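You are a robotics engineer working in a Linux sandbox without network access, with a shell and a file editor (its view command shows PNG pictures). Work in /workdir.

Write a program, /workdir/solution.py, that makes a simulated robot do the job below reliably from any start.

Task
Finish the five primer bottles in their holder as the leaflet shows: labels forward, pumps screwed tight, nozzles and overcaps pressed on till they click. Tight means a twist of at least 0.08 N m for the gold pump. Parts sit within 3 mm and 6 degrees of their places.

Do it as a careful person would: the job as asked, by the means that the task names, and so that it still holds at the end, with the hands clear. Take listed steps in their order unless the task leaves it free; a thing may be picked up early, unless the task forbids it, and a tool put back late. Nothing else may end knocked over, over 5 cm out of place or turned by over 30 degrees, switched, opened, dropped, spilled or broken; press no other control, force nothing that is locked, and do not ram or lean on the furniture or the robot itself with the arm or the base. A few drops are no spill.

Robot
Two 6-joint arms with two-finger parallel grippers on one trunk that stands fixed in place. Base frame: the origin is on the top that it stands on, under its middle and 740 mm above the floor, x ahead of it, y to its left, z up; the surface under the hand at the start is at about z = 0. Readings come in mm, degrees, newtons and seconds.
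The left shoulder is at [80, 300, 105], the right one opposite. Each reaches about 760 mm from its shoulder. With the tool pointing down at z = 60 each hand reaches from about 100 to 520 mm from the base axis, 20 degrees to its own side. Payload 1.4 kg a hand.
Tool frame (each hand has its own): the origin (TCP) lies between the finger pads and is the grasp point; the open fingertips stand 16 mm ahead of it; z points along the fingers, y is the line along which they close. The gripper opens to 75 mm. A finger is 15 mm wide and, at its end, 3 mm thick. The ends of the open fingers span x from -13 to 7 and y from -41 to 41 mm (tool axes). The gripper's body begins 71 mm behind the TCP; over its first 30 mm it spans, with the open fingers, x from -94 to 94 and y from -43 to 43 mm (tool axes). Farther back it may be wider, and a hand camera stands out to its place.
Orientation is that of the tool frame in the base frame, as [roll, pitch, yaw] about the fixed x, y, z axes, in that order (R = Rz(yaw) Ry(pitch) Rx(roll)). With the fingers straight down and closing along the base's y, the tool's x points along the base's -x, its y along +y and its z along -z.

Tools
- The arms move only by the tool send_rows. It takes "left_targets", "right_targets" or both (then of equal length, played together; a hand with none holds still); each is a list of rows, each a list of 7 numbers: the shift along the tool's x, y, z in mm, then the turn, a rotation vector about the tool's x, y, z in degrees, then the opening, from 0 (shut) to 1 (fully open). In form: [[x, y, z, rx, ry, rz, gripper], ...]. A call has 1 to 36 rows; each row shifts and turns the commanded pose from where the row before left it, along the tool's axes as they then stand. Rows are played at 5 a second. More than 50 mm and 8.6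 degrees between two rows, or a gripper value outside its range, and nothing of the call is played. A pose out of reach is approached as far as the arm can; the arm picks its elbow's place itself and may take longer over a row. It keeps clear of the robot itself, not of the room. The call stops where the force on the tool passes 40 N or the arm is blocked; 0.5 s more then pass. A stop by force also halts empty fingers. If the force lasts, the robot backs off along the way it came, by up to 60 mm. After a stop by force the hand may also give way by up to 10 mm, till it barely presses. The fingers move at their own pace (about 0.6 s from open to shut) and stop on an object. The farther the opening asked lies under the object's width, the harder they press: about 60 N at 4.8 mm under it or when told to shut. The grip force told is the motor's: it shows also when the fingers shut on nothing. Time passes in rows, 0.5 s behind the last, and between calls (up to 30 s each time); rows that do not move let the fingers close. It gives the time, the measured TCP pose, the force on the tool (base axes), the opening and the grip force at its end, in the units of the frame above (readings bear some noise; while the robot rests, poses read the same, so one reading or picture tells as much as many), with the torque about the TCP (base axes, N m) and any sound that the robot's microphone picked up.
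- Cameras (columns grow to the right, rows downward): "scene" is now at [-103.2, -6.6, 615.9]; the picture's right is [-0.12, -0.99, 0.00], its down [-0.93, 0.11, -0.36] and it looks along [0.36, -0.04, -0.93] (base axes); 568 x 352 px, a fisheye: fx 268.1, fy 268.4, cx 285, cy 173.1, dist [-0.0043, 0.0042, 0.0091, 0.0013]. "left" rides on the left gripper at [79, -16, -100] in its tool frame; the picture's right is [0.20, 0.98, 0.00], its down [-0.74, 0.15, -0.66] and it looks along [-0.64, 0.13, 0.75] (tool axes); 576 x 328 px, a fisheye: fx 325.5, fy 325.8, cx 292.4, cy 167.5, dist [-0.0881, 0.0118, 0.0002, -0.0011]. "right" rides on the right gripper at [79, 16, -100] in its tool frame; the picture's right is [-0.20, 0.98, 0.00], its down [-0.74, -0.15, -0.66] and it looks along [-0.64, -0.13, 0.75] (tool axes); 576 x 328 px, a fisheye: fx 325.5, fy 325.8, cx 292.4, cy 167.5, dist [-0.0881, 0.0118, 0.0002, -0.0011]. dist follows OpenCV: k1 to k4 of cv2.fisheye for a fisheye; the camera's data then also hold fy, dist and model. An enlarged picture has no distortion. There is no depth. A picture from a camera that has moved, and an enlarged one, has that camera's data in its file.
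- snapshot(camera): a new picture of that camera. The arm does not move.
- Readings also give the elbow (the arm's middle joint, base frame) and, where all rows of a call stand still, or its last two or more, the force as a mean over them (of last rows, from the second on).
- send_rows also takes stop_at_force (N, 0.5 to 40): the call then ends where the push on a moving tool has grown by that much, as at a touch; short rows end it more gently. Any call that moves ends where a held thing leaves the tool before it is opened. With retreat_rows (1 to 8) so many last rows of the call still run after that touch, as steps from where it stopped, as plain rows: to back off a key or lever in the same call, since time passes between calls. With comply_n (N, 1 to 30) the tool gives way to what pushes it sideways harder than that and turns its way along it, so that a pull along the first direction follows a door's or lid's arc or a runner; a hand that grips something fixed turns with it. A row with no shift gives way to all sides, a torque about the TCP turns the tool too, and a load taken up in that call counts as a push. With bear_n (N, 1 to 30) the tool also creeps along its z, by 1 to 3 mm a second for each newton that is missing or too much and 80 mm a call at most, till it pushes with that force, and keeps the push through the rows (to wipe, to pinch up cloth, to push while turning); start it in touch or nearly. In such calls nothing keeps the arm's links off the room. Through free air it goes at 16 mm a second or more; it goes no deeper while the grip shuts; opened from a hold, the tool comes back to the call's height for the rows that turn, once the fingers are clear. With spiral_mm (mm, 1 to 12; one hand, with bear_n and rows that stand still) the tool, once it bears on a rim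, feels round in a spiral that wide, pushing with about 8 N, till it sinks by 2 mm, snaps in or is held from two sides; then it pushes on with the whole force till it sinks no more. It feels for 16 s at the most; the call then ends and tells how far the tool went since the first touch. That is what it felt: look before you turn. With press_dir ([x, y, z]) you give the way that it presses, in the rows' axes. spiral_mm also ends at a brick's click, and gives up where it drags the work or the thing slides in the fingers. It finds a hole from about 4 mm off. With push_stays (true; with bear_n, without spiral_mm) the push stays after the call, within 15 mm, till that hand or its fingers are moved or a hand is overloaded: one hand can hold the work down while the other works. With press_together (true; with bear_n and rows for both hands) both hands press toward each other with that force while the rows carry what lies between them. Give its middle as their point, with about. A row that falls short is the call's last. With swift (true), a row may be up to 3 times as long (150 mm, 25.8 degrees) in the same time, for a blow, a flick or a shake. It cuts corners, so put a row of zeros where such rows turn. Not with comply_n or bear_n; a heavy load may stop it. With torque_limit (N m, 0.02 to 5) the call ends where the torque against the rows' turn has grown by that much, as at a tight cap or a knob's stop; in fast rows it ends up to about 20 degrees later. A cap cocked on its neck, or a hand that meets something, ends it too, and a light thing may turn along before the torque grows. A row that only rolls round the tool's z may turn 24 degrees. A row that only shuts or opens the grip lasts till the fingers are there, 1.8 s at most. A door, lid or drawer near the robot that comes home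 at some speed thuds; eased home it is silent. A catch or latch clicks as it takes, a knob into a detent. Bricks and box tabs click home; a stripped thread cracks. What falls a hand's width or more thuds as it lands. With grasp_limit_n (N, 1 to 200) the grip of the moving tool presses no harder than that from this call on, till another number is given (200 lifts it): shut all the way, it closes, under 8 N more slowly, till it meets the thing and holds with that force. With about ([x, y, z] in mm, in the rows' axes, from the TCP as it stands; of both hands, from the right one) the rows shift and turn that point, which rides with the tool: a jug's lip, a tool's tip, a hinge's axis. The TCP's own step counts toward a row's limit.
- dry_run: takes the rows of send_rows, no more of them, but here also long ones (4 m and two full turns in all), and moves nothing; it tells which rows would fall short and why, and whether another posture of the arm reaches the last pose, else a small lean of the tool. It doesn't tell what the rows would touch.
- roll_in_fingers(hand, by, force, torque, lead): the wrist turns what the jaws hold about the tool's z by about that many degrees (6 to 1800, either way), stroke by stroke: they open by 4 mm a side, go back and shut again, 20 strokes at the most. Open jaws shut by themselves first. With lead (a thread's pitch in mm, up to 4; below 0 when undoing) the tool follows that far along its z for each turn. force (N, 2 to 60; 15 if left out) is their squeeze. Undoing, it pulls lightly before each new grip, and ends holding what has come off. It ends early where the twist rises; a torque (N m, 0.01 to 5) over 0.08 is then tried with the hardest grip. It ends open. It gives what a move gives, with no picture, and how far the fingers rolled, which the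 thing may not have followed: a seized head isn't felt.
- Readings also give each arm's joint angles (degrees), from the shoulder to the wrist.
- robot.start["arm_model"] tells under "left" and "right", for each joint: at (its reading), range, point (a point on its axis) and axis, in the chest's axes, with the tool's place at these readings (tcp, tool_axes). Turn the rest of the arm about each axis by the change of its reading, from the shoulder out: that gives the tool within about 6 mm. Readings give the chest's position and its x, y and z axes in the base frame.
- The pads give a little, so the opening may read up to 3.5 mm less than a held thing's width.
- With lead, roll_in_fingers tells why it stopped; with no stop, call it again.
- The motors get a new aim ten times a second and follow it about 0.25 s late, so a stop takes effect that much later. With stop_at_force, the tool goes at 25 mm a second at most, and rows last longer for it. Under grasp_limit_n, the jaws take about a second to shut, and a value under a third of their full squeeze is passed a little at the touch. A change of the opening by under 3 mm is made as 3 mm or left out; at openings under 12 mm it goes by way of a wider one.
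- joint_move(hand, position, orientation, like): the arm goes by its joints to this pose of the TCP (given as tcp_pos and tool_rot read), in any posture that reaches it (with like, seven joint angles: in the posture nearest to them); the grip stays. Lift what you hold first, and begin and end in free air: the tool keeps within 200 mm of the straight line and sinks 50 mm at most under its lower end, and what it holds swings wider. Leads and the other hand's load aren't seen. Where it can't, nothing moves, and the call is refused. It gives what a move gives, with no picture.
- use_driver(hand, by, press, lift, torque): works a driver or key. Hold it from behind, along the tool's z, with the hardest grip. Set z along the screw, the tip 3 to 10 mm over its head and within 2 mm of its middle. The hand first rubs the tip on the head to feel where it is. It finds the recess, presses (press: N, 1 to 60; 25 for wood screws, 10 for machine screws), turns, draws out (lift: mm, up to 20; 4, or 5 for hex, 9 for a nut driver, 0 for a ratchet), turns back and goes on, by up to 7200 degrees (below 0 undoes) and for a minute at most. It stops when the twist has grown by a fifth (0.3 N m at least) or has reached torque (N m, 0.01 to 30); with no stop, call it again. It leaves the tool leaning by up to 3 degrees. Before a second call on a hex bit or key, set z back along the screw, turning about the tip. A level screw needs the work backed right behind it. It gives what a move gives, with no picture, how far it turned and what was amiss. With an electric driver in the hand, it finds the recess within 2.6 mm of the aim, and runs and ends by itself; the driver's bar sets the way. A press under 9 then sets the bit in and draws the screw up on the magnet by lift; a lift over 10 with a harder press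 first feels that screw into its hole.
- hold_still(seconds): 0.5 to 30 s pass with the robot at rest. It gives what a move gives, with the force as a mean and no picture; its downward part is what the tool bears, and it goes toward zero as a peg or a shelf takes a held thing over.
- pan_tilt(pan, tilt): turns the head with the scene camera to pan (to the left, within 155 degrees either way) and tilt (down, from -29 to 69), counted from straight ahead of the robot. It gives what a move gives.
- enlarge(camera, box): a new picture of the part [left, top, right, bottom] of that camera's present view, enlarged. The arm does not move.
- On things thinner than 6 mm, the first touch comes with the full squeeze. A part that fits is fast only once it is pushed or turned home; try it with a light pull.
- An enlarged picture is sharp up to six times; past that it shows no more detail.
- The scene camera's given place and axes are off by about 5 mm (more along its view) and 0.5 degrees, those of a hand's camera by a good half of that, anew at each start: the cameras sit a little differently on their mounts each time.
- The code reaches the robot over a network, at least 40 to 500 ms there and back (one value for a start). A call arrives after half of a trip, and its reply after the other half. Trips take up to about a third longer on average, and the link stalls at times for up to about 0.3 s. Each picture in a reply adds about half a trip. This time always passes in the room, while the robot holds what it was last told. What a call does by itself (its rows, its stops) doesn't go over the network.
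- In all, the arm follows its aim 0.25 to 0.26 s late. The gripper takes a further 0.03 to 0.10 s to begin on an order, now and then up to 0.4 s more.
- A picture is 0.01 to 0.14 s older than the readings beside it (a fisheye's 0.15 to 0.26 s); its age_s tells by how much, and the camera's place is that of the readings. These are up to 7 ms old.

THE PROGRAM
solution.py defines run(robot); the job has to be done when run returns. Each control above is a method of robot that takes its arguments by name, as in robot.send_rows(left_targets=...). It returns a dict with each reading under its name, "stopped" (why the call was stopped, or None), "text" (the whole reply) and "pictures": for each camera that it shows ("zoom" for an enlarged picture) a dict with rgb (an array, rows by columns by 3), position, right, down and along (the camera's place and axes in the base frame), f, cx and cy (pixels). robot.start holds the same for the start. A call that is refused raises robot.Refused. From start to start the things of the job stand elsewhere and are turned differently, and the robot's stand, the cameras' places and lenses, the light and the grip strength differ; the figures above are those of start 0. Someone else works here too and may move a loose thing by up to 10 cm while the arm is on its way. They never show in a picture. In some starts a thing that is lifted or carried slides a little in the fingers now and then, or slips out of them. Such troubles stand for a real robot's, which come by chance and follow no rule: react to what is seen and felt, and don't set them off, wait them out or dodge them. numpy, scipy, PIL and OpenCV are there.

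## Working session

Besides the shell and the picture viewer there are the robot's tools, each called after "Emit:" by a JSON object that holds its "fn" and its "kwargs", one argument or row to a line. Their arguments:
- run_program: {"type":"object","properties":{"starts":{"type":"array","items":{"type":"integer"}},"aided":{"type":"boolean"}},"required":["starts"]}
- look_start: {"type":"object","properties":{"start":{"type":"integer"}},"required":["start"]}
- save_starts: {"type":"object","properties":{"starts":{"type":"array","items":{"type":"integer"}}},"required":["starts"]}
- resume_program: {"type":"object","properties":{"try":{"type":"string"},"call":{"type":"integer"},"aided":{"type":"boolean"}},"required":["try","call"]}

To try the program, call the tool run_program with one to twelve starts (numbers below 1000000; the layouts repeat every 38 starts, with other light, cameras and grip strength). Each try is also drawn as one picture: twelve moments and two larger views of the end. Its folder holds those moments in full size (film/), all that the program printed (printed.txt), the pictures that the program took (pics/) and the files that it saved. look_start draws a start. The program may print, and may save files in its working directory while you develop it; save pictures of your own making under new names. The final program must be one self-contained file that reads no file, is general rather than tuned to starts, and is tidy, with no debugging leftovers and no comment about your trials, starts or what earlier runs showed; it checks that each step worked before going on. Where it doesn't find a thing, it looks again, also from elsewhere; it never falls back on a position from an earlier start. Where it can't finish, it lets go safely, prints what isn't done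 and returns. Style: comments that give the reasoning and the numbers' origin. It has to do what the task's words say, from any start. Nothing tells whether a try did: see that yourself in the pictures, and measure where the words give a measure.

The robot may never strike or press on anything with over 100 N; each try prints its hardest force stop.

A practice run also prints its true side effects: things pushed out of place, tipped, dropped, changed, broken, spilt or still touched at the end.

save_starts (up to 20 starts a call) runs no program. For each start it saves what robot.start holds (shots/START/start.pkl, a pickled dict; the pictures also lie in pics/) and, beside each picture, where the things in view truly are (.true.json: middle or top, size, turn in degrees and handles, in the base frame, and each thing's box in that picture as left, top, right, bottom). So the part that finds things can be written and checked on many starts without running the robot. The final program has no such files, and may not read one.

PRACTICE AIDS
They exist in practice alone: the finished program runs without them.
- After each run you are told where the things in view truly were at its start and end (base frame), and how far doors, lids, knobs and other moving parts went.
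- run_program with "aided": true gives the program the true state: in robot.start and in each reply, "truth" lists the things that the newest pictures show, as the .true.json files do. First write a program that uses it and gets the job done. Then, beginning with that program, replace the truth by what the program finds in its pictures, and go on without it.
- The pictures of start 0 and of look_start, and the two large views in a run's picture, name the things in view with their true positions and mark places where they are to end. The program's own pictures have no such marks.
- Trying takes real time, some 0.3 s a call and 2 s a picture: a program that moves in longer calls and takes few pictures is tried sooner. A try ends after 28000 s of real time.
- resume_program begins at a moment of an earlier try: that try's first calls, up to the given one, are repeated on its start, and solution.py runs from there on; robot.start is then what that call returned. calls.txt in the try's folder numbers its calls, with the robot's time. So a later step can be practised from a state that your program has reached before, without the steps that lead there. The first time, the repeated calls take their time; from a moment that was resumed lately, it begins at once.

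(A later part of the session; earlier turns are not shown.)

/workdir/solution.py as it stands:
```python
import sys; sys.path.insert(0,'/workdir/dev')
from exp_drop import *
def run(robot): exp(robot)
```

View /workdir/pics/b.png

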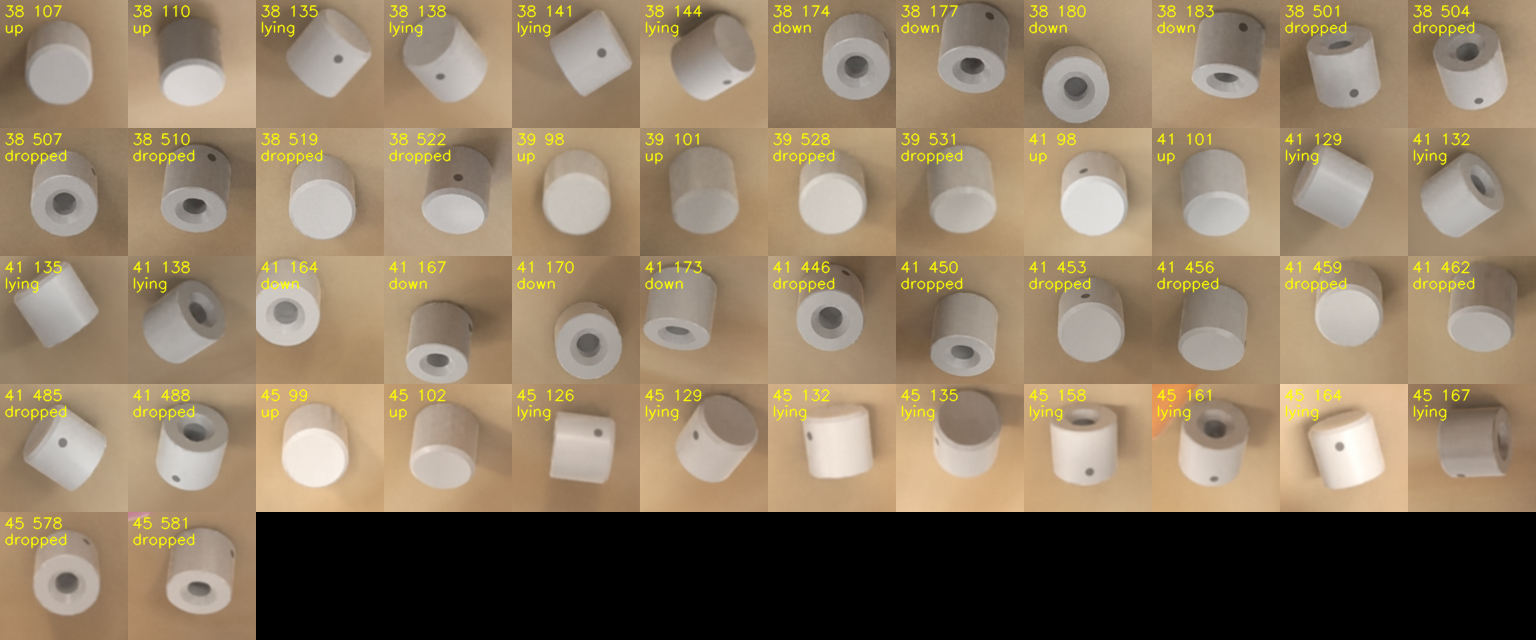

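View /workdir/pics/a.png

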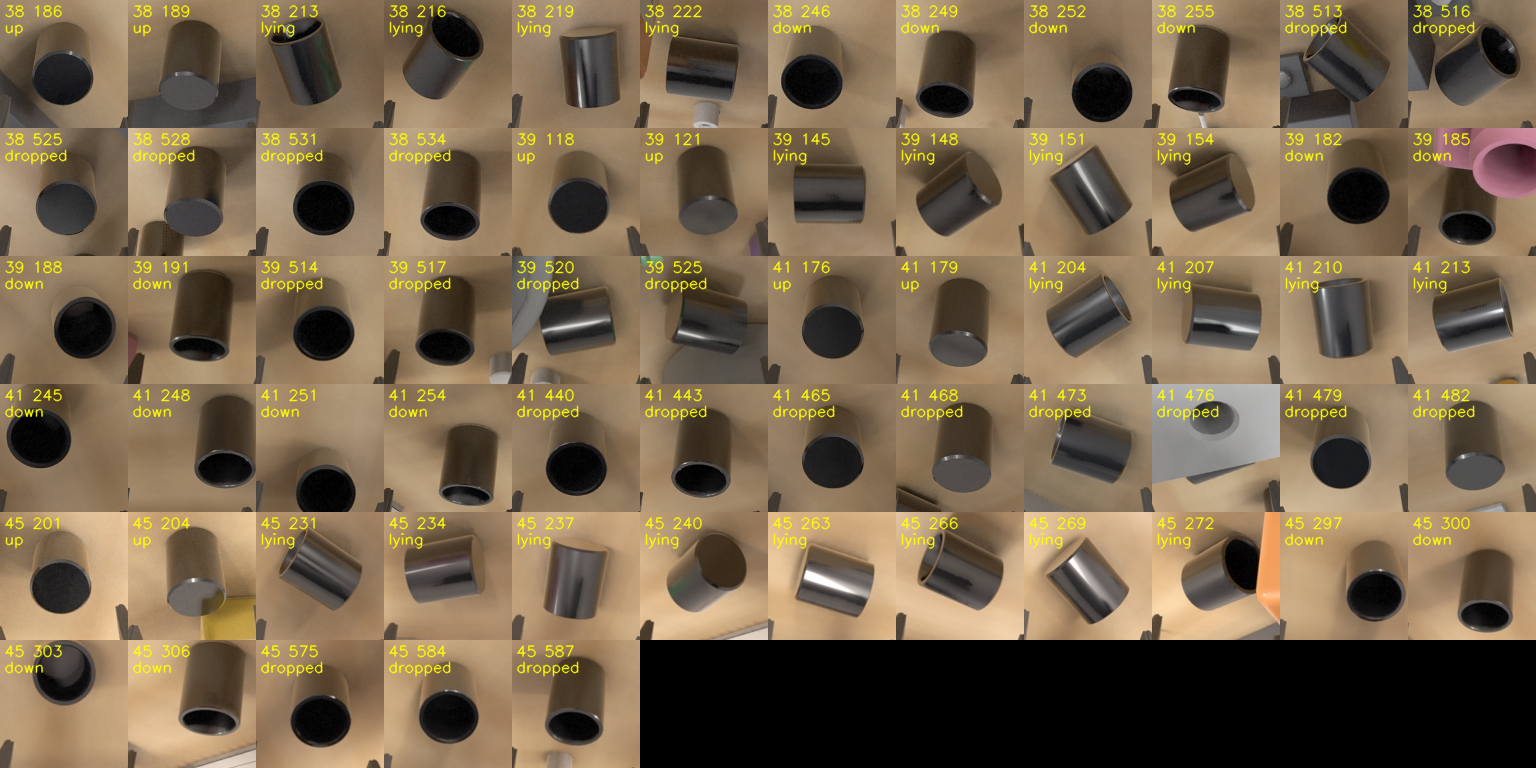

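```bash
cd /workdir/dev; ls; wc -l src/*; cat build.py; cat runner.py
```

```text
__pycache__
build.py
bundle.py
cal0.pkl
cal0.py
cal1.py
cal2.py
cal3.py
cal4.py
cal5.py
calls.py
core.py
dbg.py
exp_cal.py
exp_drop.py
exp_measure.py
exp_self.py
groups.pkl
harness.py
layouts.pkl
lg.py
lib0.py
maps.py
mklay.py
mont.py
o.txt
o1.txt
o2.txt
old.py
plansim.py
recase.py
replay.py
runner.py
selfb.pkl
selfq.pkl
src
src_ctx3
src_ctx4
src_ctx6
stats.py
sub.py
t1.py
t10.py
t11.py
t12.py
t13.py
t14.py
t15.py
t16.py
t2.py
t20.py
t21.py
t22.py
t23.py
t24.py
t25.py
t3.py
t30.py
t31.py
t32.py
t33.py
t34.py
t35.py
t4.py
t40.py
t41.py
t42.py
t43.py
t44.py
t5.py
t6.py
t7.py
t8.py
t9.py
why.py
    20 src/p0_head.py
   217 src/p1_geometry.py
   312 src/p2_vision.py
   130 src/p3_kinematics.py
   196 src/p4_robot.py
   229 src/p5_motion.py
   169 src/p6_calibration.py
   264 src/p7_survey.py
   199 src/p8_grasps.py
   356 src/p9_handling.py
   275 src/pa_job.py
  2367 total
import glob,sys
src=''.join(open(f).read() for f in sorted(glob.glob('/workdir/dev/src/p*.py'))).rstrip()+'\n'
open('/workdir/dev/core.py','w').write(src)
if 'final' in sys.argv: open('/workdir/solution.py','w').write(src)
"""Development wrapper: logs, overlays and checkpoints around the real program."""
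from exp_cal import *
import core
def f(p): return f'{p.kind}({p.middle[0]:.0f},{p.middle[1]:.0f},{p.middle[2]:.0f}|{np.degrees(np.arccos(np.clip(p.axis[2],-1,1))):.0f})'
def how(m):
    T=m.part.pose@inv(m.hold); return f'{m.arm.name[0]} slant{np.degrees(np.arccos(-T[2,2])):.0f} bank{np.degrees(np.arcsin(abs(T[2,1]))):.0f} w{m.grip.width:.0f} s{m.score:.1f}'
class JobTracer(Tracer):
    lags=[]
    def __call__(s,what,*a):
        if what!='lag' and s.lags: log('  lags',*s.lags); s.lags.clear()
        n=s.robot.n+s.base; g=s.g; t=f"[{n} {g.readings['clock']:.0f}s {time.time()-s.t0:.0f}r]"
        if what=='move':
            m=a[1]; log('==',t,f(m.part),how(m),'->',a[2] if a[2] is not None else f(m.part.at(m.goal)),a[0].counts)
        elif what=='step': checkpoint(a[0],g,f'ck{n}.pkl'); log('checkpoint',n)
        elif what=='stock': log('stock',t,[f(p)+f'{getattr(p,"quality",0):.2f}' for p in a[0].loose()])
        elif what=='trouble': log('!!',t,a[1],'|',brief(s.robot.last)[:300]); log(''.join(traceback.format_tb(a[1].__traceback__)[1:]).replace('/workdir/dev/','').replace('\n   ','')[:900])
        elif what=='lag': s.lags.append(round(a[0]))
        elif what=='push': log(f'  [{n}] push aim {a[0]:.0f} left {a[1]:.1f} force {a[2]:.1f}','SNAP'*a[3])
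        else: Tracer.__call__(s,what,*a)
class Listening(Logged):
    def __getattr__(s,name):
        fn=Logged.__getattr__(s,name)
        def call(**k):
            r=fn(**k); b=brief(r) if name!='dry_run' else ''
            if (r['stopped'] and 'torque' not in r['stopped']) or ('heard' in b and 'snap' not in b): log(f'  [{s.n}] ~~',name,b[:300])
            return r
        return call
def go(robot,ck=None,prep=None):
    robot=Listening(robot); robot.views=[]; keep_cases()
    try:
        if ck:
            job=pickle.load(open(ck,'rb')); g=job.rig; g.robot=robot; g.readings=robot.start
        else: job=Job(robot); g=job.rig
        record_views(g,robot); tr=JobTracer(g,robot); tr.t0=time.time(); tr.base=int(ck.split('ck')[-1][:-4]) if ck else 0
        if prep: prep(job)
        job.work() if ck else job.run()
    finally: robot.save(views=robot.views); pickle.dump(CASES,open('cases.pkl','wb'))
CASES=[]
def freeze(things): return [(t.kind,t.pose.copy(),None if t.kind in SHAPES else t.pieces) for t in things]
def keep_cases():
    m0,h0=core.measure,core.measure_hold
    def measure(view,thing,others,*a,**k):
        CASES.append(dict(what='measure',n=view.n,thing=freeze([thing])[0],others=freeze([o for o in others if norm(o.middle-thing.middle)<o.radius+260]),a=a,k=k)); return m0(view,thing,others,*a,**k)
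    def measure_hold(arm,view,*a,**k):
        p=arm.held; CASES.append(dict(what='hold',n=view.n,thing=freeze([p])[0],others=freeze([o for o in arm.rig.besides(p) if norm(o.middle-p.middle)<o.radius+400]),tool=arm.pose,grip=GRIPS[p.kind].index(arm.grip) if arm.grip in GRIPS[p.kind] else 0)); return h0(arm,view,*a,**k)
    core.measure,core.measure_hold=measure,measure_hold
def load_cases(run,pick=lambda c:True):
    d=f'/workdir/runs/{run}'; cs=[c for c in pickle.load(open(d+'/cases.pkl','rb')) if pick(c)]
    for c in cs:
        v=load_view(d,c['n']); yield dict(c,view=v,thing=Thing(*c['thing']),others=[Thing(*o) for o in c['others']],run=run)
_L={}
def load_view(d,n):
    if d not in _L: _L.clear(); _L[d]=({e['n']:e for e in load_run(d) if 'refused' not in e},{r['n']:r for r in pickle.load(open(d+'/extra.pkl','rb'))['views']})
    lg,vs=_L[d]; r=vs[n]; parts=[]
    for side,q,foot,w,cam in r['bodies']:
        parts+=[Thing('robot',foot@forward(side,q),hand_pieces(w)+CAMERA_PIECES[side]*cam)]+[Thing('robot',foot@f,p) for f,p in zip(link_poses(side,q),LINK_PIECES)]
    v=View(rgb(lg[n]['pics']['zoom']),r['pose'],r['wood'],parts); v.__dict__.update({k:x for k,x in r.items() if k not in('pose','wood')}); return v
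```

```bash
cd /workdir/dev; cat src/p0* src/p1* 
```

```text
"""Finish five primer bottles in their holder: bottles, pumps, nozzles, overcaps.

Lengths are in mm, angles in degrees, forces in N. Poses are 4 x 4 matrices in the base frame.
"""
import collections
import contextlib
import functools
import itertools

import cv2
import numpy as np
from scipy.optimize import least_squares
from scipy.spatial import ConvexHull
from scipy.spatial.transform import Rotation



def trace(*what):  # DEV
    if HOOK: HOOK[0](*what)  # DEV
HOOK = []  # DEV

# ======================================================================================
# Rigid motions
# ======================================================================================

inv = np.linalg.inv
norm = np.linalg.norm
UP = np.array([0.0, 0.0, 1.0])


def shift(x=0.0, y=0.0, z=0.0):
    T = np.eye(4)
    T[:3, 3] = x, y, z
    return T


def turn(axis, degrees):
    """Rotation about 'x', 'y' or 'z'; an array of angles gives a stack of poses."""
    a = np.radians(degrees)
    i, j = {"x": (1, 2), "y": (2, 0), "z": (0, 1)}[axis]
    T = np.tile(np.eye(4), np.shape(a) + (1, 1))
    T[..., i, i] = T[..., j, j] = np.cos(a)
    T[..., j, i] = np.sin(a)
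    T[..., i, j] = -np.sin(a)
    return T


def apply(T, points):
    return np.asarray(points, float) @ np.swapaxes(T[..., :3, :3], -1, -2) + (
        T[:3, 3] if T.ndim == 2 else T[..., None, :3, 3])


def step(twist):
    """The pose given by a shift and a rotation vector."""
    T = shift(*twist[:3])
    T[:3, :3] = Rotation.from_rotvec(twist[3:], degrees=True).as_matrix()
    return T


def twist_of(T):
    return np.r_[T[:3, 3], Rotation.from_matrix(T[:3, :3]).as_rotvec(degrees=True)]


def moved(T, twist, pivot):
    """T turned about the point pivot and then shifted, both along the base's axes."""
    return shift(*pivot) @ step(twist) @ shift(*-np.asarray(pivot)) @ T


def motion_between(A, B, pivot):
    """The twist with which moved(A, twist, pivot) is B."""
    return twist_of(shift(*-np.asarray(pivot)) @ B @ inv(A) @ shift(*pivot))


def unit(v):
    return v / norm(v, axis=-1, keepdims=True)


def heading(v):
    return np.degrees(np.arctan2(v[1], v[0]))


def angle_between(a, b):
    return np.degrees(np.arccos(np.clip(unit(a) @ unit(b), -1, 1)))


def around(point, radius):
    return point + radius * np.vstack([np.eye(3), -np.eye(3)])


def raised(T, height):
    return shift(z=height) @ T


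def aligned(T, direction, pivot):
    """T turned the shortest way about pivot till its z axis has that direction."""
    axis = np.cross(T[:3, 2], direction)
    axis *= angle_between(T[:3, 2], direction) / max(norm(axis), 1e-9)
    return moved(T, np.r_[0, 0, 0, axis], pivot)


# ======================================================================================
# Shapes: every thing is a few convex pieces, used both to find it and to keep clear of it
# ======================================================================================

class Piece:
    """A convex solid, or (solid=False) a flat mark on one, of one colour."""

    def __init__(self, corners, colour, solid=True, round_=False, traced=True):
        self.corners = np.array(corners, float)
        self.colour, self.solid, self.round, self.traced = colour, solid, round_, traced
        low, high = self.corners.min(0), self.corners.max(0)
        self.middle, self.half = (low + high) / 2, (high - low) / 2
        self.radius = norm(self.corners - self.middle, axis=1).max()
        if solid:
            coarse = self.corners[::2] if round_ else self.corners
            self.planes = np.unique(ConvexHull(coarse).equations.round(5), axis=0)

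    def raised(self, height):
        return Piece(self.corners + height * UP, self.colour, self.solid, self.round, self.traced)

    def distance(self, points):
        """Signed distance of points from the piece."""
        d = abs(points - self.middle)
        if self.round:
            d = np.stack([np.hypot(d[..., 0], d[..., 1]) - self.half[0], d[..., 2] - self.half[2]], -1)
        elif len(self.planes) <= 12:
            return (points @ self.planes[:, :3].T + self.planes[:, 3]).max(-1)
        else:
            d = d - self.half
        return norm(np.maximum(d, 0), axis=-1) + np.minimum(d.max(-1), 0)

    def entry(self, eye, rays):
        """How far along each ray from eye the piece begins; infinite where it is missed."""
        result = np.full(len(rays), np.inf)
        to_middle = self.middle - eye
        near = (rays @ to_middle) ** 2 > to_middle @ to_middle - self.radius ** 2
        if near.any():
            slope = rays[near] @ self.planes[:, :3].T + 1e-12
            t = -(self.planes[:, :3] @ eye + self.planes[:, 3]) / slope
            enter = np.where(slope < 0, t, -np.inf).max(1)
            leave = np.where(slope > 0, t, np.inf).min(1)
            result[near] = np.where((enter < leave) & (enter > 0), enter, np.inf)
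        return result


def ring(radius, z, x=0.0, y=0.0, n=40):
    a = np.arange(n) * 2 * np.pi / n
    return np.stack([x + radius * np.cos(a), y + radius * np.sin(a), np.full(n, z)], 1)


def lathe(profile, colour, x=0.0, y=0.0, **options):
    """A solid of revolution through the (radius, z) points of profile."""
    return Piece(np.vstack([ring(r, z, x, y) for r, z in profile]), colour, round_=True, **options)


def disc(radius, z, colour, x=0.0, y=0.0):
    return Piece(ring(radius, z, x, y), colour, solid=False)


def box(xs, ys, zs, colour, **options):
    flat = min(len(xs), len(ys), len(zs)) == 1
    return Piece(list(itertools.product(xs, ys, zs)), colour, solid=not flat, **options)


def rounded_square(half, corner, z):
    arc = ring(corner, z, n=16)
    signs = np.repeat([(1, 1), (-1, 1), (-1, -1), (1, -1)], 5, axis=0)
    order = np.concatenate([np.arange(4 * k, 4 * k + 5) % 16 for k in range(4)])
    return arc[order] + np.c_[signs * (half - corner), np.zeros(20)]


# The sizes below were measured in enlarged pictures. A part's frame lies in the middle of
# its lower end, with z along its axis; a bottle has the same label toward +x and -x.
COLOURS = ("green", "yellow", "orange", "pink", "purple")  # the leaflet's order, left to right
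PITCH, HOLDER_TOP, POCKET_FLOOR = 60.0, 25.35, 6.0


def bottle_shape(colour):
    body = [rounded_square(*row) for row in ((16.4, 2.8, 0), (17, 3.3, 0.8), (17, 3.3, 59.2), (16.3, 2.8, 60.3))]
    return [Piece(np.vstack(body + [ring(8, 62, n=20)]), colour),
            lathe([(8, 62), (8.7, 66), (8.7, 72.5), (7.7, 75.8)], colour),
            disc(6.7, 75.8, "dark")] + [box((x,), (-13.1, 13.1), (27.7, 50.1), "light") for x in (-17, 17)]


SHAPES = {colour: bottle_shape(colour) for colour in COLOURS}
SHAPES["pump"] = [
    lathe([(12, 52.3), (12.5, 52.8), (12.5, 68.8), (12.1, 69.2)], "gold"),  # collar
    lathe([(10.2, 69.2), (10.2, 75.3), (9.6, 75.9)], "gold"),               # the step that takes the overcap
    lathe([(2.5, 75.9), (2.5, 85.4), (1.9, 86)], "white"),                  # stem
    lathe([(1.8, 34.2), (4.6, 41.4), (4.6, 52.3)], "white"),                # pump body
    lathe([(1.8, 0), (1.8, 34.2)], "white")]                                # dip tube
SHAPES["nozzle"] = [lathe([(7.95, 0), (7.95, 13), (6.9, 14)], "white")]
SHAPES["overcap"] = [lathe([(12.7, 0), (12.7, 29.3), (12.1, 30)], "dark")]
SHAPES["holder"] = [box((-31.8, 31.8), (-151.85, 151.85), (0, HOLDER_TOP), "slate"),
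                    box((-12, 12), (-176, 176), (0, 7), "slate", traced=False)] + [
    box((-17.55, 17.55), (y - 17.55, y + 17.55), (HOLDER_TOP - 1.27,), "dark") for y in PITCH * np.arange(-2, 3)]
SHAPES["rack"] = [box((-120.1, 120.1), (-20, 20), (0, 58.1), "white"),
                  box((-144, 144), (-12, 12), (0, 7), "white", traced=False)] + [
    disc(5.74, 58.1, "dark", x=x) for x in 48.0 * np.arange(-2, 3)]


class Thing:
    """Something in the room: its kind, its pose and the pieces that it is made of."""

    def __init__(self, kind, pose, pieces=None):
        self.kind, self.pose = kind, pose
        self.pieces = SHAPES[kind] if pieces is None else pieces
        corners = np.vstack([piece.corners for piece in self.pieces])
        self.local_middle = (corners.min(0) + corners.max(0)) / 2
        self.radius = norm(corners - self.local_middle, axis=1).max()
        self.skin = np.vstack([piece.corners[::5 if piece.round else 2] for piece in self.pieces if piece.solid])

    @property
    def middle(self):
        return apply(self.pose, self.local_middle)

    @property
    def axis(self):
        return self.pose[:3, 2]

    def point(self, height):
        """The point of its axis at that height over its lower end."""
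        return apply(self.pose, (0, 0, height))

    def corners(self):
        return apply(self.pose, np.vstack([piece.corners for piece in self.pieces]))

    def distance(self, points):
        local = apply(inv(self.pose), points)
        return np.min([piece.distance(local) for piece in self.pieces if piece.solid], axis=0)

    def at(self, pose):
        """A copy of it in another pose."""
        other = object.__new__(Thing)
        other.__dict__.update(self.__dict__, pose=pose)
        return other
```

```bash
cd /workdir/dev; cat src/p2*
```

```text
# ======================================================================================
# Vision: colours, and fitting a thing's outline to the edges in a picture
# ======================================================================================

# Colours are judged against the bench's wood, which cancels each camera's cast and gain.
# Each is a stretch in the plane (ln red/green, ln blue/green), counted from neutral grey,
# with its width and its range of ln(green / wood's green).
GREY_IN_WOOD = (-0.19, 0.30)
PALETTE = {
    "wood": ((0.15, -0.24), (0.26, -0.40), 0.035, (-0.75, 0.40)),
    "green": ((-0.25, -0.22), (-0.80, -0.45), 0.10, (-1.2, 0.8)),
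    "yellow": ((0.09, -0.62), (0.19, -1.60), 0.045, (-0.9, 0.9)),
    "orange": ((0.42, -0.50), (0.85, -1.20), 0.06, (-1.4, 0.5)),
    "pink": ((0.30, 0.05), (0.80, 0.35), 0.08, (-1.4, 0.6)),
    "purple": ((0.18, 0.35), (0.45, 0.95), 0.08, (-1.6, 0.4)),
    "gold": ((0.19, -0.58), (0.52, -1.25), 0.05, (-1.3, 0.9)),
    "white": ((0.00, 0.02), (0.06, -0.11), 0.04, (-0.30, 1.0)),
    "slate": ((-0.07, 0.12), (0.02, -0.04), 0.04, (-1.25, -0.20)),
    "black": ((-0.06, 0.12), (0.28, -0.42), 0.08, (-2.6, -1.00)),
}
GRID_LOW, GRID_STEP, GRID_SIZE = np.array([-1.0, -1.8, -2.4]), np.array([0.02, 0.03, 0.08]), (100, 100, 44)


def colour_tables():
    """For each colour, the chance that a pixel of given chroma and brightness has it."""
    a, b, v = (low + gap * np.arange(n) for low, gap, n in zip(GRID_LOW, GRID_STEP, GRID_SIZE))
    chroma = np.stack(np.meshgrid(a, b, indexing="ij"), -1)
    fit = {}
    for name, (start, end, width, (dimmest, brightest)) in PALETTE.items():
        along = np.subtract(end, start)
        share = np.clip((chroma - start) @ along / (along @ along), 0, 1)
        off = norm(chroma - start - share[..., None] * along, axis=-1) / width
        out = np.maximum(0, np.maximum(dimmest - v, v - brightest)) / 0.1
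        fit[name] = (1 + (off[..., None] ** 2 + out ** 2) / 6) ** -4  # a bell with long tails
    total = sum(fit.values()) + 0.004
    return {name: (value / total).astype(np.float32).ravel() for name, value in fit.items()}


COLOUR_TABLES = colour_tables()


def sample(image, points):
    """Bilinear samples of an image at an array of (column, row) points."""
    flat = points.reshape(-1, points.shape[-2], 2).astype(np.float32)
    values = cv2.remap(image, flat[..., 0], flat[..., 1], cv2.INTER_LINEAR, borderMode=cv2.BORDER_REPLICATE)
    return values.reshape(points.shape[:-1] + image.shape[2:])


def camera_pose(picture):
    T = shift(*picture["position"])
    axes = np.array([picture["right"], picture["down"], picture["along"]]).T
    T[:3, :3] = Rotation.from_matrix(axes).as_matrix()
    return T


def fisheye_pixels(lens, points):
    """Where points, given in the camera's axes, lie in its whole picture."""
    off = np.hypot(points[..., :1], points[..., 1:2]) + 1e-9
    angle = np.minimum(np.arctan2(off, points[..., 2:]), 1.5)
    bent = angle * (1 + sum(k * angle ** (2 * n + 2) for n, k in enumerate(lens["dist"])))
    return points[..., :2] / off * bent * (lens["f"], lens["fy"]) + (lens["cx"], lens["cy"])


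def wood_colour(picture):
    """The bench's colour in a whole picture: the commonest hue among the brownish pixels."""
    rgb = cv2.blur(picture["rgb"].astype(np.float32), (5, 5)).reshape(-1, 3) + 4
    chroma = np.log(rgb[:, ::2] / rgb[:, 1:2])
    brown = (chroma[:, 0] > 0.08) & (chroma[:, 1] < -0.15) & (rgb[:, 1] > 40)
    typical = brown & (norm(chroma - np.median(chroma[brown], 0), axis=1) < 0.08)
    return np.median(rgb[typical], 0) - 4


class View:
    """An enlarged picture (these have no distortion) and its camera's pose."""

    def __init__(self, picture, pose, wood, robot_parts=()):
        self.rgb = cv2.GaussianBlur(picture["rgb"].astype(np.float32), (0, 0), 0.6)
        self.size = np.array(self.rgb.shape[1::-1])
        self.f, self.centre = picture["f"], np.array([picture["cx"], picture["cy"]])
        self.pose, self.wood, self.robot_parts = pose, wood, list(robot_parts)
        self.maps = {}
        # The exposure changes from picture to picture, so take the wood's brightness from this one.
        log = np.log((self.rgb[::6, ::6].reshape(-1, 3) + 4) / (wood + 4))
        wooden = (norm(log[:, ::2] - log[:, 1:2], axis=1) < 0.09) & (log[:, 1] > -0.7)
        if wooden.mean() > 0.08:
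            self.wood = (wood + 4) * np.exp(np.median(log[wooden, 1])) - 4

    @property
    def eye(self):
        return self.pose[:3, 3]

    def depth(self, points):
        return (points - self.eye) @ self.pose[:3, 2]

    def in_front(self, corners):
        """The corners of what is left of a convex piece once the part beside and behind the camera is cut off."""
        depths = self.depth(corners) - 40
        ahead = depths > 0
        near, far = corners[~ahead][:, None], corners[ahead]
        share = depths[~ahead][:, None] / (depths[~ahead][:, None] - depths[ahead])
        return np.vstack([far, (near + share[..., None] * (far - near)).reshape(-1, 3)])

    def project(self, points):
        local = (points - self.eye) @ self.pose[:3, :3]
        return self.f * local[..., :2] / np.maximum(local[..., 2:], 1.0) + self.centre

    def rays(self, pixels):
        flat = (np.asarray(pixels, float) - self.centre) / self.f
        return unit(np.concatenate([flat, np.ones_like(flat[..., :1])], -1) @ self.pose[:3, :3].T)

    def on_level(self, pixels, z):
        rays = self.rays(pixels)
        return self.eye + rays * (z - self.eye[2]) / np.minimum(rays[..., 2:], -1e-3)

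    def scale(self, point):
        """Pixels per mm at that point."""
        return self.f / max(self.depth(point), 1.0)

    def shows(self, pixels, border=4):
        return ((pixels > border) & (pixels < self.size - 1 - border)).all(-1)

    def likeness(self, colour):
        """A map that rises by about 1 from outside to inside a piece of that colour."""
        if "index" not in self.maps:
            log = np.log((self.rgb + 4) / (self.wood + 4).astype(np.float32))
            coords = (log[..., 0] - log[..., 1] - GREY_IN_WOOD[0],
                      log[..., 2] - log[..., 1] - GREY_IN_WOOD[1], log[..., 1])
            cells = [np.clip((c - low) / gap + 0.5, 0, n - 1).astype(np.int32)
                     for c, low, gap, n in zip(coords, GRID_LOW, GRID_STEP, GRID_SIZE)]
            self.maps["index"] = np.ravel_multi_index(cells, GRID_SIZE)
            self.maps["dark"] = -3.5 * log.mean(2)  # merely darker than what lies round it
            self.maps["light"] = -self.maps["dark"]
        if colour not in self.maps:
            self.maps[colour] = COLOUR_TABLES[colour][self.maps["index"]]
        return self.maps[colour]


def first_hits(eye, rays, things):
    """For each piece of things that some ray meets: the piece and the rays' distances to it."""
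    for thing in things:
        to_middle = thing.middle - eye
        if ((rays @ to_middle) ** 2 > to_middle @ to_middle - thing.radius ** 2).any():
            local_eye, local_rays = apply(inv(thing.pose), eye), rays @ thing.pose[:3, :3]
            for piece in thing.pieces:
                if piece.solid:
                    yield thing, piece, piece.entry(local_eye, local_rays)


class Outline:
    """Points along the visible edges of a thing's pieces, with outward normals in the picture.

    With free, all of the outline counts, shown or not. With plain, an edge counts whatever
    its colours are: that suits a thing that is known to be there, in any shade and before any background.
    """

    def __init__(self, view, thing, others, count=160, free=False, plain=False):
        hulls = []
        for piece in thing.pieces:
            corners = view.in_front(apply(thing.pose, piece.corners))
            if piece.traced and len(corners) > 2:
                pixels = view.project(corners)
                order = cv2.convexHull(pixels.astype(np.float32), returnPoints=False)[:, 0]
                order = np.r_[order, order[0]]
                hulls.append((piece, corners[order], pixels[order]))
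        length = sum(norm(np.diff(pixels, axis=0), axis=1).sum() for _, _, pixels in hulls)
        spacing = np.clip(length / count, 2.0, 12.0)
        points, normals, owners = [np.zeros((0, 3))], [np.zeros((0, 2))], []
        for piece, corners, pixels in hulls:
            sides = np.diff(pixels, axis=0) + 1e-9
            run = np.r_[0, np.cumsum(norm(sides, axis=1))]
            at = np.arange(min(spacing, run[-1]) / 2, run[-1], spacing)
            side = np.searchsorted(run, at) - 1
            share = ((at - run[side]) / (run[side + 1] - run[side]))[:, None]
            nearness = 1 / view.depth(corners)[:, None]  # so that the points are evenly spread in the picture
            first, second = nearness[side] * (1 - share), nearness[side + 1] * share
            points.append((corners[side] * first + corners[side + 1] * second) / (first + second))
            normals.append(unit(sides[side])[:, ::-1] * (1, -1))
            owners += [piece] * len(at)
        points, normals, owners = np.vstack(points), np.vstack(normals), np.array(owners)
        keep = view.shows(view.project(points)) | free
        self.total = len(points)
        points, normals, owners = points[keep], normals[keep], owners[keep]

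        # An edge is of no use where something stands before it, or has its colour behind it.
        colours = np.array([piece.colour for piece in owners], dtype="U8")
        slack = np.array([0.8 if piece.solid else 3.0 for piece in owners])
        nearest, alike = np.full(len(points), np.inf), np.zeros(len(points), bool)
        around = [thing] + [other for other in others if other is not thing] + view.robot_parts * (not free)
        for other, piece, reach in first_hits(view.eye, unit(points - view.eye), around):
            if other is thing:
                reach[owners == piece] = np.inf
            closer = reach < nearest
            nearest[closer] = reach[closer]
            alike[closer] = (colours[closer] == piece.colour) & (other is thing or not plain)
        visible = nearest > norm(points - view.eye, axis=1) - slack
        keep = visible & ~alike
        self.points, self.normals, self.colours = points[keep], normals[keep], colours[keep]
        self.owners, self.pixels = owners[keep], view.project(points[keep])
        self.view, self.floor = view, 0.55 if plain else 0.12
        self.scale = view.scale(self.points.mean(0) if keep.any() else thing.middle)
        self.gap = max(2.0, 0.9 * self.scale)  # glossy rims mirror the bench; judge past them

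    def likeness(self, pixels):
        """Each point's own colour map, read at pixels (one row of them for each point)."""
        values = np.zeros(pixels.shape[:-1], np.float32)
        for colour in set(self.colours):
            mine = self.colours == colour
            values[mine] = sample(self.view.likeness(colour), pixels[mine])
        return values

    def contrast(self, offsets, gap):
        """How much more the inside than the outside has the right colour, offsets away."""
        at = self.pixels[:, None] + offsets
        across = gap * self.normals[:, None]
        return np.clip(self.likeness(at - across) - self.likeness(at + across), -0.3, 1.0)

    def agreement(self, offsets):
        """For each column of offsets, how well the outline lies on edges if its points are moved by them."""
        at, across = self.pixels[:, None] + offsets, 0.7 * self.gap * self.normals[:, None]
        inner, outer = sample(self.view.rgb, at - across), sample(self.view.rgb, at + across)
        sharpness = np.minimum(norm(inner - outer, axis=-1) / (inner + outer + 40).mean(-1) / 0.1, 1)
        return (sharpness * (self.floor + (1 - self.floor) * self.contrast(offsets, self.gap))).mean(0)

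    def edges(self, reach):
        """The likeliest edge along each normal: its offset in pixels and its worth from 0 to 1."""
        offsets = np.arange(-reach - 1.5, reach + 1.6, 0.5)
        line = offsets[None, :, None] * self.normals[:, None]
        tangents = (self.normals[:, ::-1] * (1, -1))[:, None]
        profile = sum(sample(self.view.rgb, self.pixels[:, None] + line + k * tangents) for k in (-1.2, 0, 1.2))
        slope = norm(profile[:, 4:] - profile[:, :-4], axis=2)
        relative = slope / (profile[:, 2:-2].mean(2) + 60)
        offsets = offsets[2:-2]
        contrast = np.maximum(self.contrast(line[:, 2:-2], self.gap), 0)
        peak = np.zeros(slope.shape, bool)
        peak[:, 1:-1] = (slope[:, 1:-1] >= slope[:, :-2]) & (slope[:, 1:-1] > slope[:, 2:])
        worth = peak * np.minimum(relative / 0.12, 1) * (self.floor + (1 - self.floor) * contrast)
        best = np.clip((worth * np.sqrt(relative) * np.exp(-(offsets / reach) ** 2)).argmax(1), 1, len(offsets) - 2)
        rows = np.arange(len(best))
        before, top, after = (slope[rows, best + k] for k in (-1, 0, 1))
        between = np.clip(0.5 * (before - after) / np.minimum(before - 2 * top + after, -1e-9), -0.5, 0.5)
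        return offsets[best] + 0.5 * between, worth[rows, best]


def best_shift(view, thing, others, reach):
    """Slide the outline over the picture by up to reach pixels; gives (score, shift in pixels)."""
    outline = Outline(view, thing, others, count=90)
    if len(outline.pixels) < 12:
        return 0.0, np.zeros(2)
    best = np.zeros(2)
    while True:
        gap = max(reach / 7, 1.0)
        ticks = np.arange(-reach, reach + 0.01, gap)
        offsets = best + np.stack(np.meshgrid(ticks, ticks), -1).reshape(-1, 2)
        scores = outline.contrast(offsets[None], max(gap * 0.8, outline.gap * 0.8)).sum(0)
        best = offsets[scores.argmax()]
        if gap <= 1.5:
            # A half hidden thing has to match better than a free one to score as much.
            return scores.max() / (0.7 * len(outline.pixels) + 0.3 * outline.total), best
        reach = gap * 1.5


class Fit:
    """A thing's pose as fitted to views, starting from a pose that is known to within spread.

    spread holds six standard deviations: shifts along and turns about axes (a 3 x 3 matrix
    of columns), through the point pivot. Afterwards score is the share of the visible
    outline that lies on edges, count the number of its points, and seen their share of all.
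    """

    def __init__(self, views, thing, others, spread, reach=6.0, axes=np.eye(3), pivot=None, start=None, plain=False):
        pivot = thing.middle if pivot is None else pivot
        frame = np.kron(np.eye(2), axes)
        prior = frame @ np.diag(1 / np.square(spread)) @ frame.T
        self.pose, self.pivot, self.plain = thing.pose if start is None else start, pivot, plain
        self.score = self.seen = self.count = 0
        self.information = np.zeros((6, 6))
        for pixels in np.r_[np.geomspace(max(reach, 2.0), 2.0, 4), 2.0]:
            current = thing.at(self.pose)
            found = [self._measure(view, current, [o for o in others if o is not thing], pixels) for view in views]
            found = [each for each in found if each]
            if not found:
                self.score = self.seen = self.count = 0
                return
            slopes, offsets, worth, noise, seen = (np.concatenate(column) for column in zip(*found))
            so_far, change = motion_between(thing.pose, self.pose, pivot), np.zeros(6)
            for width in (pixels, pixels / 2, pixels / 3):
                miss = offsets - slopes @ change
                weight = worth / noise ** 2 / (1 + (miss / width) ** 2) ** 2
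                self.information = slopes.T @ (slopes * weight[:, None])
                change = np.linalg.solve(self.information + prior, slopes.T @ (weight * offsets) - prior @ so_far)
            self.pose = moved(self.pose, change, pivot)
            tolerance = 1.0 + noise.min() / 3
            self.score = np.mean(np.minimum(worth / 0.5, 1) * (abs(offsets - slopes @ change) < tolerance))
            self.seen, self.count = seen.max(), len(offsets)
        self.covariance = inv(self.information + prior)

    def _measure(self, view, thing, others, reach):
        outline = Outline(view, thing, others, count=220, plain=self.plain)
        count = len(outline.pixels)
        if count < 10:
            return None
        offsets, worth = outline.edges(reach)
        flat = (outline.pixels - view.centre) / view.f
        in_camera = np.c_[outline.normals, -(outline.normals * flat).sum(1)]
        along = in_camera @ view.pose[:3, :3].T * (view.f / view.depth(outline.points))[:, None]
        slopes = np.c_[along, np.radians(np.cross(outline.points - self.pivot, along))]
        # Neighbouring edge points err alike, so together they count as about 25 independent
        # ones, each good to 0.4 px or to the 0.1 mm that the shapes are known to.
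        noise = np.hypot(0.4, 0.1 * outline.scale) * np.sqrt(max(count / 25, 1))
        return slopes, offsets, worth, np.full(count, noise), [count / outline.total]
```

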